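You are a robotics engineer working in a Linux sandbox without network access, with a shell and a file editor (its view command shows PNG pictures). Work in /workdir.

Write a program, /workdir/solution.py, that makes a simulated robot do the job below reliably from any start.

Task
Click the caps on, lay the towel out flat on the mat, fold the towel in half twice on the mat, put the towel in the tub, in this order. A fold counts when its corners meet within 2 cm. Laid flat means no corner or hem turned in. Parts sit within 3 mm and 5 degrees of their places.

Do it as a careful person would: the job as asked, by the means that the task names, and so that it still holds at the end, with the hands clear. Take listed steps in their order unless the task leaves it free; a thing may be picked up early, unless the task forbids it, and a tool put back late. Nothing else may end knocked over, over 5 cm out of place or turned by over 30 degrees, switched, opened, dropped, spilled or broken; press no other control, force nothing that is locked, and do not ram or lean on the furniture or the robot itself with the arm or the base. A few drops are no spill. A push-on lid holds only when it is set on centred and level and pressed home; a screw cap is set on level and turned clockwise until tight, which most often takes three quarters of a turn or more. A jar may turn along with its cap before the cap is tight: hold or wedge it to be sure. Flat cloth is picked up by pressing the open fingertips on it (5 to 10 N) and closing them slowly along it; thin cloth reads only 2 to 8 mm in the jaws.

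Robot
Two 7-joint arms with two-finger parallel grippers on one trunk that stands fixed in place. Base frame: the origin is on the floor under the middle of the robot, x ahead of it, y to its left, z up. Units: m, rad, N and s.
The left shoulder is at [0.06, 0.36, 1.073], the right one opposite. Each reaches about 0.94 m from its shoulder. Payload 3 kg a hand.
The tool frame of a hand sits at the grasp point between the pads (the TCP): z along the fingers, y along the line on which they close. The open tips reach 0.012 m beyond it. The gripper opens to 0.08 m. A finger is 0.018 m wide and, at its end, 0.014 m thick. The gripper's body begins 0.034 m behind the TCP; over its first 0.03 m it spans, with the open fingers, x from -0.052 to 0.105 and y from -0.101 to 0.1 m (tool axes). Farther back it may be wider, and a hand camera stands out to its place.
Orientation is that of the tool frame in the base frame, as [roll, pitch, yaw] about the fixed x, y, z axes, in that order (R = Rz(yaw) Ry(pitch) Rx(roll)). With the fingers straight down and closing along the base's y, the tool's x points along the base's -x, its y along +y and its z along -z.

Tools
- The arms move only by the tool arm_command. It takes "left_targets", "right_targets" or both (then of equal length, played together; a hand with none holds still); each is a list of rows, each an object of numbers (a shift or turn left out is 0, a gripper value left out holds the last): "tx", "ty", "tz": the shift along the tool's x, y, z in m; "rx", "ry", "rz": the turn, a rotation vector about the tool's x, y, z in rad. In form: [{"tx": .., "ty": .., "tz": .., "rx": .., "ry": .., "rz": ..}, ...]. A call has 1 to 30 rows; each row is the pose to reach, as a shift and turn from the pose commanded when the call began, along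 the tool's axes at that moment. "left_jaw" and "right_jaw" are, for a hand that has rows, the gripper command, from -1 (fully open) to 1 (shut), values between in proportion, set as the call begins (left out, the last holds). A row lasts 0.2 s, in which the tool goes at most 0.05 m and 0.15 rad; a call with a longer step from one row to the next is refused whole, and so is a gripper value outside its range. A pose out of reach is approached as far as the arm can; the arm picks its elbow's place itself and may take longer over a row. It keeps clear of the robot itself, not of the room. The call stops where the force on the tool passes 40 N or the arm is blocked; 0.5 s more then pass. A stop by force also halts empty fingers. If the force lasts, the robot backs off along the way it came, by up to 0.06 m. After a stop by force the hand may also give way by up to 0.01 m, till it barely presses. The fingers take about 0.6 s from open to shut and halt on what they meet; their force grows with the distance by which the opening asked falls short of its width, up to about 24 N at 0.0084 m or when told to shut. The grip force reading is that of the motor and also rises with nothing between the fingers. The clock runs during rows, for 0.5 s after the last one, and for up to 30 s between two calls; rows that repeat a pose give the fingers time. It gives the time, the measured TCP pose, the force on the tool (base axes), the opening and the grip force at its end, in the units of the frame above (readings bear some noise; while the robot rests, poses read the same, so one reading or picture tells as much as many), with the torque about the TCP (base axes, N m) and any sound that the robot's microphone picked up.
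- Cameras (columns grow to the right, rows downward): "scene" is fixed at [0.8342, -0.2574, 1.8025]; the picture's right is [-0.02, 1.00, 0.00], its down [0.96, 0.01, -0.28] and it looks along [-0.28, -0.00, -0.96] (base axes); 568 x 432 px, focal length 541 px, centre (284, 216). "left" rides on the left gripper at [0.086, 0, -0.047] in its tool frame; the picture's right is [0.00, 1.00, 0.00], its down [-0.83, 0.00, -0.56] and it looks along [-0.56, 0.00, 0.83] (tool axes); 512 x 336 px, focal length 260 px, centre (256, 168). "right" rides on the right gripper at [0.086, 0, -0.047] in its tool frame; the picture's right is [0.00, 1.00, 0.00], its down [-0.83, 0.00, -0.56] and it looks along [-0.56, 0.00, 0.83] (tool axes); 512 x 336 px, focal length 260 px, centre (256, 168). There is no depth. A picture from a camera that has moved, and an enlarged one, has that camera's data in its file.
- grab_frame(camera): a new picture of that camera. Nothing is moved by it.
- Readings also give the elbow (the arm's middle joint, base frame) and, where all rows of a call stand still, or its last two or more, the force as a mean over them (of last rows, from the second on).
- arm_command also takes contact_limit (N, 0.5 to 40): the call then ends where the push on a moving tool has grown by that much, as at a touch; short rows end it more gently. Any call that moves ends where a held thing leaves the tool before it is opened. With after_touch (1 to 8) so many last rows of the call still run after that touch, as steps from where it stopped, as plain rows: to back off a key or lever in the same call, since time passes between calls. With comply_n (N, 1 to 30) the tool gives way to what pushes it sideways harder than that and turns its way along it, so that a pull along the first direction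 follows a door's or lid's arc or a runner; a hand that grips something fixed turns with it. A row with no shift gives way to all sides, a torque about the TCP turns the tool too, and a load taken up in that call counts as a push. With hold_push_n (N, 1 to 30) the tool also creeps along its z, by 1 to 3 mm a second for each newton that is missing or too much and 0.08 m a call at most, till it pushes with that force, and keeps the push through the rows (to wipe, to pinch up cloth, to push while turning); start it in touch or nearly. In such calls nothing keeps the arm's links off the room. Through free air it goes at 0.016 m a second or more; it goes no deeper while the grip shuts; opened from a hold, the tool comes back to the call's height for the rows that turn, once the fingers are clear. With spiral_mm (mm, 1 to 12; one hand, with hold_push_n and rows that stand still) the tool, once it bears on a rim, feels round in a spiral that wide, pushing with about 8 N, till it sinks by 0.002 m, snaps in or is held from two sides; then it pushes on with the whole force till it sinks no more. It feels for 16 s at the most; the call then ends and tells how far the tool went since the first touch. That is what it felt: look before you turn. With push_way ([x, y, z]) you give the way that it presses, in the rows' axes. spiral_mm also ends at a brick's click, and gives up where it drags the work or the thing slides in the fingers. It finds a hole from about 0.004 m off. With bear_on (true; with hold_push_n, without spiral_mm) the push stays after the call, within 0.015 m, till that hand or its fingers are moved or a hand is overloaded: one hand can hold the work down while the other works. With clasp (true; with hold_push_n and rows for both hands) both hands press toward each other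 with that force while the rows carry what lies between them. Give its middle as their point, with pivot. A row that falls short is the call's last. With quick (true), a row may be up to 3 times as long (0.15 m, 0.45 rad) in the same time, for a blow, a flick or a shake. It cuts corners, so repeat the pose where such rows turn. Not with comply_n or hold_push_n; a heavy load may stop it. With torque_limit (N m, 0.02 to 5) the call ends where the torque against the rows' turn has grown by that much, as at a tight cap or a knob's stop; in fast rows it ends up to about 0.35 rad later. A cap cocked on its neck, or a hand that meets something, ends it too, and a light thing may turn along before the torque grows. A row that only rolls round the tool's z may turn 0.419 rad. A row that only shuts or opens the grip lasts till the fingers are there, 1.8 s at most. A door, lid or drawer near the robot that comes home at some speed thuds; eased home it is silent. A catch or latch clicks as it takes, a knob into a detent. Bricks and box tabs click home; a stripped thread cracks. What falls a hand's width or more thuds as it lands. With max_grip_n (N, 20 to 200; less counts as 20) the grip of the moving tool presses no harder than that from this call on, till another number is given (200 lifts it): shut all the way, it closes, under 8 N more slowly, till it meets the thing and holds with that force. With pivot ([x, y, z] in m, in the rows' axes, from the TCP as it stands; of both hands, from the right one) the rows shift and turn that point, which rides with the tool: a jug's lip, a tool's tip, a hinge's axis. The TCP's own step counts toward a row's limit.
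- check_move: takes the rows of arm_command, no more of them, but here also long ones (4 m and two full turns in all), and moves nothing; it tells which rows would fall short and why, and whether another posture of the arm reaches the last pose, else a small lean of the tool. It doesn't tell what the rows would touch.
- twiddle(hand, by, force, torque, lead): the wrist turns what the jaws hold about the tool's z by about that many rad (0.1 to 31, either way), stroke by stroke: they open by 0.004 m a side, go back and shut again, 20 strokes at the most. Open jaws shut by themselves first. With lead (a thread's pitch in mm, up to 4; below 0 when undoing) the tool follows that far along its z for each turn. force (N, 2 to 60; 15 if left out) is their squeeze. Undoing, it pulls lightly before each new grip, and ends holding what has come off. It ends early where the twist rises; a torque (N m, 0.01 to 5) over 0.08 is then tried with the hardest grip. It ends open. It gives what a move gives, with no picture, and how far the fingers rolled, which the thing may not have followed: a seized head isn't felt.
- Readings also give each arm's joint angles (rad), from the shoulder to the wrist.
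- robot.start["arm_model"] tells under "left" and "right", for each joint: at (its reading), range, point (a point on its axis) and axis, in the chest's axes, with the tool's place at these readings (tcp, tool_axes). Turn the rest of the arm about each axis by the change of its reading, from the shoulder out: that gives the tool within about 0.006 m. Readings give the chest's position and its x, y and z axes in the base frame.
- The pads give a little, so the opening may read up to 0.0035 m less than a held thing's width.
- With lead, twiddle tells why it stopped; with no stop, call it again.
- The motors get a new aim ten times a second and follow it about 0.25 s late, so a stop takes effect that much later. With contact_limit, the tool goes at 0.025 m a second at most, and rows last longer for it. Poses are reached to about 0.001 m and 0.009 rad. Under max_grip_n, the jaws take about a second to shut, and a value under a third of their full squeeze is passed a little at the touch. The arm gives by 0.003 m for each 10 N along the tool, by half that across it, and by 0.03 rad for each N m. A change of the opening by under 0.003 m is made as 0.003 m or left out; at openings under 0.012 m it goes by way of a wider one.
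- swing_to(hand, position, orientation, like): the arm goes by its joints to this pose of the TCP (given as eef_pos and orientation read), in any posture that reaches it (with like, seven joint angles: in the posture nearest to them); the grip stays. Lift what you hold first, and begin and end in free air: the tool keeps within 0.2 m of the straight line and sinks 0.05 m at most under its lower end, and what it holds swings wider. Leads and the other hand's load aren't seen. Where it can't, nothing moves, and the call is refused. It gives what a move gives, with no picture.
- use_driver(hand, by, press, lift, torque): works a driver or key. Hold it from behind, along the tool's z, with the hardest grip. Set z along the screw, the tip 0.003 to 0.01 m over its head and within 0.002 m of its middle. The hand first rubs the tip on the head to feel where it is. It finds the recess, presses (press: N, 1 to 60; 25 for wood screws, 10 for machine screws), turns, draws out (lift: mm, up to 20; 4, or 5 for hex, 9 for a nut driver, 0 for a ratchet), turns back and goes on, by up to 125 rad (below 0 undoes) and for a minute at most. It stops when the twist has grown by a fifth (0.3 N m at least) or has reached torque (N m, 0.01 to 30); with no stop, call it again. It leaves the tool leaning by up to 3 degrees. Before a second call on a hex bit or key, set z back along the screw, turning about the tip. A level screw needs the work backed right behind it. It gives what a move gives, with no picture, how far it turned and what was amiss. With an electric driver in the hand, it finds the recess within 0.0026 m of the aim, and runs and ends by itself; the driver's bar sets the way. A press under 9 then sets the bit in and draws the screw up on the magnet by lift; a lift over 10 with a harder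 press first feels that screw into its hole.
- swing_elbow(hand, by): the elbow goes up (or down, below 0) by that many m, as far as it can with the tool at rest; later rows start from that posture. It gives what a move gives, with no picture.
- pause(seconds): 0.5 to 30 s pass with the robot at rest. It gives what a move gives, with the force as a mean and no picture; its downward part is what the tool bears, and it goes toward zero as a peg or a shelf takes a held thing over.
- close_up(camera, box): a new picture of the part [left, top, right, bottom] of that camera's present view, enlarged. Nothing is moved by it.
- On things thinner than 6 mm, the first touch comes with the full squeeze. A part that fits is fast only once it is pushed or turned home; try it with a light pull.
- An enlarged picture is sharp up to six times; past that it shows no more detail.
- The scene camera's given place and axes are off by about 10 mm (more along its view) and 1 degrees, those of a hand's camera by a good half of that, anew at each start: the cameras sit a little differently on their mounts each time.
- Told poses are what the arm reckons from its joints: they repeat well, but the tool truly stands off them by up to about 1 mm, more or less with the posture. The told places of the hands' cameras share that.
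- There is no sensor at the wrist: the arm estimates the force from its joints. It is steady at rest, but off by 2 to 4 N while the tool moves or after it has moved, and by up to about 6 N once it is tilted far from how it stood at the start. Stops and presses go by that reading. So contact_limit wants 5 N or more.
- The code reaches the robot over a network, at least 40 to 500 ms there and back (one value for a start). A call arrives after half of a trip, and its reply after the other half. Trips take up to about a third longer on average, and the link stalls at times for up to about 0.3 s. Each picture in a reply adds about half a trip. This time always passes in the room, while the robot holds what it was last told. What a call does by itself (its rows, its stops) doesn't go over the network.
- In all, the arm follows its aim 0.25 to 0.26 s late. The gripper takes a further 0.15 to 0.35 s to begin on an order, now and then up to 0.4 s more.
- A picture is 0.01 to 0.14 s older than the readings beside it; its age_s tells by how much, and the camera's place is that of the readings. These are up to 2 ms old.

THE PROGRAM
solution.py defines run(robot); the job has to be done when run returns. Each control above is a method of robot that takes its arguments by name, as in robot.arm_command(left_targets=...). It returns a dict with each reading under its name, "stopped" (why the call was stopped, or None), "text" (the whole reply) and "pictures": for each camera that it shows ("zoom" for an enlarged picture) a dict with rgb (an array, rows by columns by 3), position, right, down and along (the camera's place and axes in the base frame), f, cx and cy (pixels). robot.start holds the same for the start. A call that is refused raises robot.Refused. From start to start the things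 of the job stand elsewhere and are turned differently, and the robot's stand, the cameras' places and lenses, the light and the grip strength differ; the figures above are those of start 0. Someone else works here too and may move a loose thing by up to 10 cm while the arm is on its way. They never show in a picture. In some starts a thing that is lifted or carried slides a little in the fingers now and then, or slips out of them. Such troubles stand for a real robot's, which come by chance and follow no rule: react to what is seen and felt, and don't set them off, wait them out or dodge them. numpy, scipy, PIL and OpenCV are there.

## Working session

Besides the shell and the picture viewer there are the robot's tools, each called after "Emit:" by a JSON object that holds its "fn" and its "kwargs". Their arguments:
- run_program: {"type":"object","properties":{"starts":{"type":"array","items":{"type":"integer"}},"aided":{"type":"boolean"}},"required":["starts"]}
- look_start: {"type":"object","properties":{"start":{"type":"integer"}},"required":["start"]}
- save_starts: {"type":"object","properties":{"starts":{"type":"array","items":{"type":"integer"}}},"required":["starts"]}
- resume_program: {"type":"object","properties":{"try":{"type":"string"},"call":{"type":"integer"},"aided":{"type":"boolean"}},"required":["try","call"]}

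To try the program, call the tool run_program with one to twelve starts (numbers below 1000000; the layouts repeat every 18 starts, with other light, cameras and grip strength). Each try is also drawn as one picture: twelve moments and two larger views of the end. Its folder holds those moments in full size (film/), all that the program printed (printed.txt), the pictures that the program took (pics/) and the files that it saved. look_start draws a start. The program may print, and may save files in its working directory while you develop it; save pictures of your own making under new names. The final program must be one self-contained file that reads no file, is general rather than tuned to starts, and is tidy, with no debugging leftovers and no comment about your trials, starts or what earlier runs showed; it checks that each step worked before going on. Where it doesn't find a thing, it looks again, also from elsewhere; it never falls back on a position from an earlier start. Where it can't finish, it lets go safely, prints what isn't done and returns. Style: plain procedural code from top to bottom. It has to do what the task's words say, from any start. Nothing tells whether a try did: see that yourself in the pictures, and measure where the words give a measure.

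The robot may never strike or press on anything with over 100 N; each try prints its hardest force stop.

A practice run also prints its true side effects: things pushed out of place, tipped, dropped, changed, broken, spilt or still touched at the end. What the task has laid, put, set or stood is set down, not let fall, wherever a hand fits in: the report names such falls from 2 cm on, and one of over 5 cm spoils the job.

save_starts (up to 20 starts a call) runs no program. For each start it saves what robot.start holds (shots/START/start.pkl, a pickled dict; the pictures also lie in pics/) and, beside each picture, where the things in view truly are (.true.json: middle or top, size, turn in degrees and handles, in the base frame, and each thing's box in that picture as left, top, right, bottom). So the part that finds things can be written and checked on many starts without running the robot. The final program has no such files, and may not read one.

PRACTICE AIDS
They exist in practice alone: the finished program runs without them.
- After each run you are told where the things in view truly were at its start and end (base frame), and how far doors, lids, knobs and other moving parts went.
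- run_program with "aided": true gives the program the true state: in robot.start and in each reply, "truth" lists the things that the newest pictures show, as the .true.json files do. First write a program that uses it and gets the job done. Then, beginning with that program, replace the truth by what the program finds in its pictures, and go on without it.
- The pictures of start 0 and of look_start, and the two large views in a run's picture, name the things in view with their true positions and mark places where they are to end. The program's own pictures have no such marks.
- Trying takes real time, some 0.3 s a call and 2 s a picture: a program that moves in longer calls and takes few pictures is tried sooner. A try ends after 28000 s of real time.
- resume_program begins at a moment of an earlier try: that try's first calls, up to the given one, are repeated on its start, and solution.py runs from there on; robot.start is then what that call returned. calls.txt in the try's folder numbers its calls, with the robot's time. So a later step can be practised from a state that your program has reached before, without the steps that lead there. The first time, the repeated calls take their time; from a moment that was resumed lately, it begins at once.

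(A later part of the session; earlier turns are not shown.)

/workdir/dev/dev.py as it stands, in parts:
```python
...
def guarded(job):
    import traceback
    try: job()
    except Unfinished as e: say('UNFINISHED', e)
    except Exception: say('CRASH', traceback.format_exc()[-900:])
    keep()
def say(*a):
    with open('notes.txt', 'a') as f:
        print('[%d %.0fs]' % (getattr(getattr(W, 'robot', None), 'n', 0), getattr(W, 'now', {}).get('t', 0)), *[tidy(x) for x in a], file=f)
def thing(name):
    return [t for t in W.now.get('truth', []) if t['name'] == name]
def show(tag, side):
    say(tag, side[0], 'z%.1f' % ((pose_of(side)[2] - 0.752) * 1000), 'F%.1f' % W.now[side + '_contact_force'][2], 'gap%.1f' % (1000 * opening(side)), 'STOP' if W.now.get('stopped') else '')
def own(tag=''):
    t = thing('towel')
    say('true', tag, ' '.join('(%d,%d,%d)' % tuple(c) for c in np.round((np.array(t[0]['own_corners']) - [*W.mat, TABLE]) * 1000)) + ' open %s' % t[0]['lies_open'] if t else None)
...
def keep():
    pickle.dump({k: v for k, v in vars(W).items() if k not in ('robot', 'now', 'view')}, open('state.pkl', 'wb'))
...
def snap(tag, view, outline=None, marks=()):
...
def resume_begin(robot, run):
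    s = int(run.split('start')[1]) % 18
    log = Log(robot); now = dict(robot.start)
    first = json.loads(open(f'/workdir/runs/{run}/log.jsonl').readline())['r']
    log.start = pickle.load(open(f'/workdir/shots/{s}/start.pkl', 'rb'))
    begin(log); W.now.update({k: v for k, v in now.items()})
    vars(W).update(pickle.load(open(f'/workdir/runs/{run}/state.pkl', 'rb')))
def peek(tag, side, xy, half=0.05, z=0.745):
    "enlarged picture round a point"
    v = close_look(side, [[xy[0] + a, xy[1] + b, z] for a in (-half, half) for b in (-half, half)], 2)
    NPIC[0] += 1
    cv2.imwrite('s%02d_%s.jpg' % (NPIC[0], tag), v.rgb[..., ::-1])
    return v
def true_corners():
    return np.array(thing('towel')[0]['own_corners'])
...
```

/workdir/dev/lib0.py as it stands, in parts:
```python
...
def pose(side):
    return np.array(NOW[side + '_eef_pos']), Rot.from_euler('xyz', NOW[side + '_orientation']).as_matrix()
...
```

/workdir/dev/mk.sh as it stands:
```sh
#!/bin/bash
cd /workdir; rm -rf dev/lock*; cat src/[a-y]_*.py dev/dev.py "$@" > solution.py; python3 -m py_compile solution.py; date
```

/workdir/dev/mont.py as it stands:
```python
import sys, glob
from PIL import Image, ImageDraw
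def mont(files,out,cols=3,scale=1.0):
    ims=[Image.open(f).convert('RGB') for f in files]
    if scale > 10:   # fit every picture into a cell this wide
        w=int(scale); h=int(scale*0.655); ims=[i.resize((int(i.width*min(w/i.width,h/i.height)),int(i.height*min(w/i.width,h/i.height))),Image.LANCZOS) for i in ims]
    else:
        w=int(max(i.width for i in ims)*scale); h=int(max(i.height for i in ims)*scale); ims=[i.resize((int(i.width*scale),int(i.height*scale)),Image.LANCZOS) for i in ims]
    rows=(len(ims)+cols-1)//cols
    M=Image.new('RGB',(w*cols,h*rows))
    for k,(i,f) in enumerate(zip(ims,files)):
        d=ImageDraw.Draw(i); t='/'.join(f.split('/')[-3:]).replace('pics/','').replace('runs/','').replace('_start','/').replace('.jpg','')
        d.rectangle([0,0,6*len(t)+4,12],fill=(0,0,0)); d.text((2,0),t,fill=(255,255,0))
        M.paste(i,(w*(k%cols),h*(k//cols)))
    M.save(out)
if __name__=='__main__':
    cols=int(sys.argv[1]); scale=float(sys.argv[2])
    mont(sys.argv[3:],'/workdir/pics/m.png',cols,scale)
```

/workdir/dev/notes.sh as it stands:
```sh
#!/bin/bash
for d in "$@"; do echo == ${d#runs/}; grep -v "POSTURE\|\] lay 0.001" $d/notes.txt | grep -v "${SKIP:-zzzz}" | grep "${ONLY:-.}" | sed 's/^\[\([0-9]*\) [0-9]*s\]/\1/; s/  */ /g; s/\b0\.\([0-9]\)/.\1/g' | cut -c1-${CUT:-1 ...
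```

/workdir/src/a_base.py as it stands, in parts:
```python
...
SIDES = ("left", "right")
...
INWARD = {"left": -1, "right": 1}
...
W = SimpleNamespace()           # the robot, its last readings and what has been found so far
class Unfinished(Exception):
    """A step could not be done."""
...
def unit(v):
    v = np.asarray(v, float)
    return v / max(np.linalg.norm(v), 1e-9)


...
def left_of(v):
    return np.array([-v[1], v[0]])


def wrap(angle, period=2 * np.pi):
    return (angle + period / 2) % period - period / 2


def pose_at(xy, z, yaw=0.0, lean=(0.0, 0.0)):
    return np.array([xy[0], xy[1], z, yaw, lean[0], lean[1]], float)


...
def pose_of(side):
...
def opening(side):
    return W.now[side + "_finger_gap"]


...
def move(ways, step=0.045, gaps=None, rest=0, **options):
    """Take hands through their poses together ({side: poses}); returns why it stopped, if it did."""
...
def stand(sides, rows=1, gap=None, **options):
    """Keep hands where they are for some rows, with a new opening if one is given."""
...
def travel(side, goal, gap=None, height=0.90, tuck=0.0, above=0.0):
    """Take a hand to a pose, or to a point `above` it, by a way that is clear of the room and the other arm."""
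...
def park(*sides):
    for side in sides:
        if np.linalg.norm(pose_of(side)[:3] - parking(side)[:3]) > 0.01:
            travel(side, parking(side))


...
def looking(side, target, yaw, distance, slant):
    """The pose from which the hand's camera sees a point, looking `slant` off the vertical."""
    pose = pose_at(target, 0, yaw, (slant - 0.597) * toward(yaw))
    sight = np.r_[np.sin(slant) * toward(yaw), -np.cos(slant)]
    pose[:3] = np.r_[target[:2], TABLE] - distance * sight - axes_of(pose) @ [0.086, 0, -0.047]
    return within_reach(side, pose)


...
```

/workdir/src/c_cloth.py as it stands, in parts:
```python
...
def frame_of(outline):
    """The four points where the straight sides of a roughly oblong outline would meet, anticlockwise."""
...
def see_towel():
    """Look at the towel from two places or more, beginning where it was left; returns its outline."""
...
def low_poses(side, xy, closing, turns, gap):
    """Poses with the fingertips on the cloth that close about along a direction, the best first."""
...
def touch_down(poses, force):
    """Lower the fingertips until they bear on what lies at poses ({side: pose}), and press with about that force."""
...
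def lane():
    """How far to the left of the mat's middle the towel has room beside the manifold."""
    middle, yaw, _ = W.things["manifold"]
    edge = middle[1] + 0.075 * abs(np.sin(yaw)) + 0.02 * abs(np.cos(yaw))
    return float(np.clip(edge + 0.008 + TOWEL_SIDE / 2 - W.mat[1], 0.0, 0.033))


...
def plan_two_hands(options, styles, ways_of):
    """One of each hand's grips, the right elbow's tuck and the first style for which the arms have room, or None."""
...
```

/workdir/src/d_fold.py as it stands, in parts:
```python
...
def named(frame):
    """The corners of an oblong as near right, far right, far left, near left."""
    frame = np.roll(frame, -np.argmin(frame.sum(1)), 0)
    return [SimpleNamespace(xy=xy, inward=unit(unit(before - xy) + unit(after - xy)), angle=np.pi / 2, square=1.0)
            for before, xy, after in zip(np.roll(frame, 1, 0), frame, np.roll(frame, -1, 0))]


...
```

```bash
cd /workdir; CUT=200 dev/notes.sh runs/028_start0; rm pics/m.png; python3 dev/mont.py 5 300 runs/028_start0/s*.jpg
```

```text
== 028_start0
1 before k2 sides 287 273 diag 390 z 15 hand z299.8
4 touch r z14.8 F0.3 gap0.3 STOP
5 circle r z3.9 F6.2 gap0.3 
7 after k2 sides 285 275 diag 396 z 9 hand z37.6
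13 pinch 1_17_press_twist r z1.7 F2.0 gap2.4 
19 off k1 sides 282 270 diag 400 z 2 hand z39.7
23 touch r z13.6 F1.2 gap0.0 STOP
24 twist r z3.3 F3.5 gap0.0 
26 rubbed k1 sides 269 284 diag 402 z 1 hand z37.8
32 pinch 0_17_press_circle r z3.2 F0.9 gap2.7 
36 ODD row 1 (right hand): the force on the tool passed its limit at 40 
38 off k0 sides 273 265 diag 388 z 56 hand z42.8
41 touch r z3.1 F3.8 gap2.7 STOP
42 ODD row 15 (right hand): the force on the tool passed its limit at 4 
42 circle r z3.3 F1.6 gap2.7 STOP
44 rubbed k0 sides 265 259 diag 377 z 54 hand z41.1
50 pinch 3_10_plain_along r z3.9 F2.4 gap4.1 
54 off k3 sides 22 285 diag 269 z 1 hand z40.7
58 touch r z5.8 F2.7 gap0.0 STOP
59 along r z5.3 F2.9 gap0.0 
61 rubbed k3 sides 31 281 diag 259 z 8 hand z39.7
67 pinch 2_10_press_twist r z3.5 F-.3 gap0.0 
73 off k2 sides 282 266 diag 288 z 9 hand z39.7
77 touch r z3.4 F1.0 gap0.0 STOP
78 twist r z2.9 F5.4 gap0.0 
80 rubbed k2 sides 281 264 diag 287 z 9 hand z38.6
80 CRASH Traceback (most recent call last):
 File "solution.py", line 1226, in guarded
 try: job()
 ~~~^^
 File "solution.py", line 1334, in job
 cycle(2, .010, 'press', 'twist'); cycle(0, .010, 'plain', 'twist'); cycle(1, .010, 'plain', 'circle')
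 ~~~~~^^^^^^^^^^^^^^^^^^^^^^^^^^^^
 File "solution.py", line 1323, in cycle
 pose = low_poses(R, c + d * i, left_of(i), (.0,), gap)[0]
 ~~~~~~~~~~~~~~~~~~~~~~~~~~~~~~~~~~~~~~~~~~~~~~~~^^^
IndexError: list index out of range
```

View /workdir/pics/m.png

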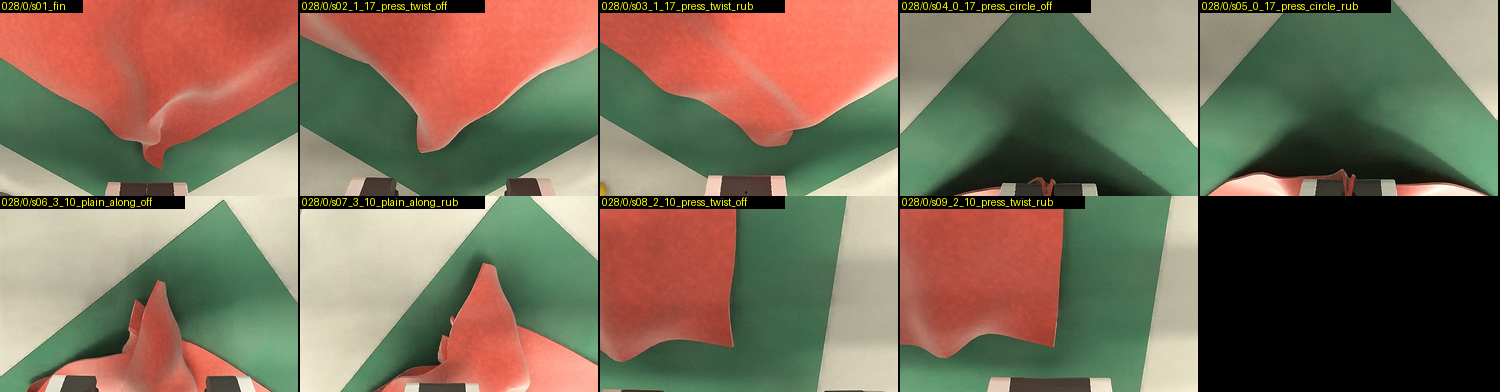

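```bash
cd /workdir && cat > dev/z3.py <<'E'
def meet(tag):
    if not thing('towel'): return say(tag, 'unseen')
    C = true_corners(); own(tag)
    say('   dist', [int(1000 * np.linalg.norm(C[i] - C[j])) for i, j in itertools.combinations(range(4), 2)])
def side_view(tag, side, xy, yaw=0.0, d=0.25, half=0.12):
    travel(side, looking(side, xy, yaw, d, 0.7), 0.08); peek(tag, side, xy, half)
def jaws(sides, gap, **o):
    for _ in range(3):
        if not stand(sides, 2, gap, **o)['stopped']: break
def shift(sides, by, **o):
    move({s: pose_of(s) + [*by, 0, 0, 0] for s in sides}, **o)
def fold1(frame, near=0.02, gap=0.052, inset=0.010):
    nr, fr, fl, nl = (c.xy for c in named(frame))
    corner = {'left': nl, 'right': nr}; along = {'left': unit(fl - nl), 'right': unit(fr - nr)}
    options = {s: [SimpleNamespace(pose=p) for p in low_poses(s, corner[s] + (near + gap / 2) * along[s] - INWARD[s] * inset * -left_of(along[s]), along[s], (0.0,), gap)] for s in SIDES}
    L = 0.29 - near - gap; y0 = lane(); hem = -0.09
    def at(g, s, x, z, span, y=y0):
        yaw = g.pose[3] + wrap(np.pi / 2 - g.pose[3], np.pi)
        return pose_at(W.mat + [x, y - INWARD[s] * span / 2], g.pose[2] + z, yaw, g.pose[4:])
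    def ways_of(grips, style, span=0.265):
        steps = [(-0.07, 0.07), (-0.02, 0.17), (hem - 0.02, L + 0.03), (hem - 0.02, L + 0.005), (hem + 0.06, L - 0.025), (hem + 0.12, L - 0.08), (hem + 0.155, L - 0.125), (hem + 0.07, 0.035)]
        return {s: [g.pose] + [at(g, s, x, z, span) for x, z in steps] for s, g in grips.items()}
    grips, tuck, style = plan_two_hands(options, [0], ways_of)
    say('plan', [g.pose for g in grips.values()], tuck)
    park('right')
    for s in SIDES: travel(s, grips[s].pose, gap, 0.84, tuck * (s == 'right'), 0.02)
    touch_down({s: g.pose for s, g in grips.items()}, 10)
    for s in SIDES: show('down', s)
    jaws(SIDES, 0.0, max_grip_n=20)
    for s in SIDES: show('pinched', s); peek('pinched', s, grips[s].pose[:2], 0.06)
    if not all(opening(s) > 0.001 for s in SIDES): raise Unfinished('no hold')
    span = np.linalg.norm(pose_of('left')[:2] - pose_of('right')[:2]); say('span', span)
    ways = ways_of(grips, style, span)
    move({s: w[1:4] for s, w in ways.items()}, step=0.03, rest=3)
    peek('up', 'right', W.mat, 0.3); meet('up')
    move({s: w[4:8] for s, w in ways.items()}, step=0.02, rest=1)
    for s in SIDES: peek('half', s, W.mat, 0.3)
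    meet('half'); C = true_corners(); free = C[np.argsort(C[:, 2])[:2], :2] - W.mat; free = free[np.argsort(-free[:, 1])]
    X = dict(zip(SIDES, free[:, 0] + near + gap + 0.002)); Y = free[:, 1].mean()
    move({s: [at(grips[s], s, X[s] + 0.03, 0.065, span, Y), at(grips[s], s, X[s] + 0.005, 0.035, span, Y), at(grips[s], s, X[s] + 0.02, 0.008, span, Y)] for s in SIDES}, step=0.015)
    touch_down({s: at(grips[s], s, X[s] + 0.02, 0.002, span, Y) for s in SIDES}, 5)
    for s in SIDES: show('landed', s)
    peek('landed', 'right', W.mat, 0.3); meet('landed')
    shift(SIDES, [-0.02, 0, 0], step=0.008); jaws(SIDES, 0.027); shift(SIDES, [-0.0125, 0, 0], step=0.008); jaws(SIDES, gap + 0.006); shift(SIDES, [-0.0135, 0, 0], step=0.008)
    for s in SIDES: show('slid', s)
    shift(SIDES, [0, 0, 0.05])
    for s in SIDES: peek('off', s, pose_of(s)[:2], 0.08)
    W.towel = W.mat; outline = see_towel(); snap('fold1', W.view, outline); meet('fold1')
    return frame_of(outline)
def job():
    W.towel = W.mat
    outline = see_towel(); frame = frame_of(outline); meet('flat')
    frame = fold1(frame); keep()
    side_view('fold1', 'right', W.towel, 0.3, 0.35, 0.16)
def run(robot):
    resume_begin(robot, '022_start0')
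    guarded(job)
E
sed -i 's/- INWARD\[s\] \* inset \* -left_of(along\[s\])/+ INWARD[s] * inset * left_of(along[s])/' dev/z3.py; dev/mk.sh dev/z3.py
```

```text
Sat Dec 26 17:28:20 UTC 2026
```

Emit:
{"fn": "resume_program", "kwargs": {"try": "022_start0", "call": 106, "aided": true}}

```text
start 0: the program ran to its end; ended at 259 s after 53 calls; force stops 0; side effects: none; picture: runs/029_start0/film.png
truly, at the start (base frame, m): glue manifold middle [0.608, -0.524, 0.763], turned 174.0 degrees; yellow port cap middle [0.719, -0.497, 0.749], turned -79.0 degrees; yellow port cap middle [0.585, -0.6, 0.749], turned -129.0 degrees; yellow port cap middle [0.468, -0.465, 0.749], turned 120.0 degrees; yellow port cap middle [0.453, -0.558, 0.749], turned -37.0 degrees; towel middle [0.77, 0.027, 0.756], its own corners [[0.745, 0.028, 0.741], [0.714, -0.04, 0.756], [0.729, 0.003, 0.777], [0.832, 0.138, 0.741]], 28% lying open; mat top [0.64, -0.255, 0.741], turned -90.0 degrees; tub middle [0.54, 0.07, 0.765], turned -90.0 degrees; burnt screen middle [0.89, -0.095, 0.765], turned -90.0 degrees; new screen middle [0.875, -0.155, 0.765], turned -90.0 degrees; screen retainer middle [0.92, -0.035, 0.745], turned -90.0 degrees
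truly, at the end (base frame, m): glue manifold middle [0.608, -0.524, 0.763], turned 174.0 degrees; yellow port cap middle [0.719, -0.497, 0.749], turned -79.0 degrees; yellow port cap middle [0.585, -0.6, 0.749], turned -129.0 degrees; yellow port cap middle [0.468, -0.465, 0.749], turned 120.0 degrees; yellow port cap middle [0.453, -0.558, 0.749], turned -37.0 degrees; towel middle [0.623, -0.26, 0.746], its own corners [[0.55, -0.405, 0.752], [0.55, -0.405, 0.749], [0.554, -0.112, 0.742], [0.606, -0.117, 0.744]], 47% lying open; mat top [0.64, -0.255, 0.741], turned -90.0 degrees; tub top [0.54, 0.073, 0.744], turned -91.0 degrees; test record slip middle [0.475, 0.34, 0.881], its own corners [[0.425, 0.374, 0.88], [0.425, 0.306, 0.881], [0.525, 0.306, 0.88], [0.525, 0.374, 0.88]], 100% lying open; rubber stamp middle [0.59, 0.355, 0.918], turned -90.0 degrees; test record slip middle [0.479, 0.412, 0.881], its own corners [[0.429, 0.446, 0.88], [0.429, 0.378, 0.88], [0.529, 0.378, 0.88], [0.529, 0.446, 0.88]], 100% lying open; test record slip middle [0.475, 0.484, 0.881], its own corners [[0.425, 0.518, 0.88], [0.425, 0.45, 0.88], [0.525, 0.45, 0.88], [0.525, 0.518, 0.88]], 100% lying open; ink pad middle [0.585, 0.455, 0.886], turned -88.0 degrees; tub middle [0.54, 0.073, 0.765], turned -91.0 degrees; bronze bush middle [0.69, 0.435, 0.912], slid to 0.0 (shut 0.0, open 0.01); stem guide block middle [0.69, 0.435, 0.895], turned -96.0 degrees
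truly, parts that move: bronze bush slides from 0 (shut) to 10 (open) mm: 0 at the start, 0 to 0 on the way, 0 at the end
```

```bash
cd /workdir; CUT=200 dev/notes.sh runs/029_start0; rm pics/m.png; python3 dev/mont.py 4 390 runs/029_start0/s*.jpg
```

```text
== 029_start0
9 true flat (-151,-146,8) (125,-140,2) (122,133,16) (-165,142,2) open .96
9 dist (276,390,288,273,404,287)
9 plan ([ .519 -.114 .756 1.549 -.009 -.4 ],[ .532 -.387 .754 -1.529 0. -0. ]) 0
17 down l z5.1 F4.6 gap51.3 
17 down r z3.3 F2.2 gap52.0 
18 pinched l z5.2 F2.7 gap2.4 
19 pinched r z2.8 F9.5 gap2.4 
20 span .2732
22 true up (-124,-149,222) (-129,-149,13) (-111,143,11) (-126,136,223) open .09
22 dist (209,360,285,292,354,212)
25 true half (52,-150,70) (-85,-150,16) (-78,136,2) (48,136,69) open .54
25 dist (147,321,286,286,319,142)
29 landed l z7.9 F1.8 gap2.4 
29 landed r z5.5 F5.1 gap2.4 
30 true landed (-20,-155,4) (-85,-150,16) (-78,136,2) (-13,129,4) open .51
30 dist (66,296,284,286,288,65)
35 slid l z6.7 F-.1 gap58.5 
35 slid r z4.7 F1.3 gap57.5 
50 true fold1 (-90,-151,12) (-90,-151,9) (-86,142,2) (-34,137,4) open .47
50 dist (3,293,293,293,293,52)
```

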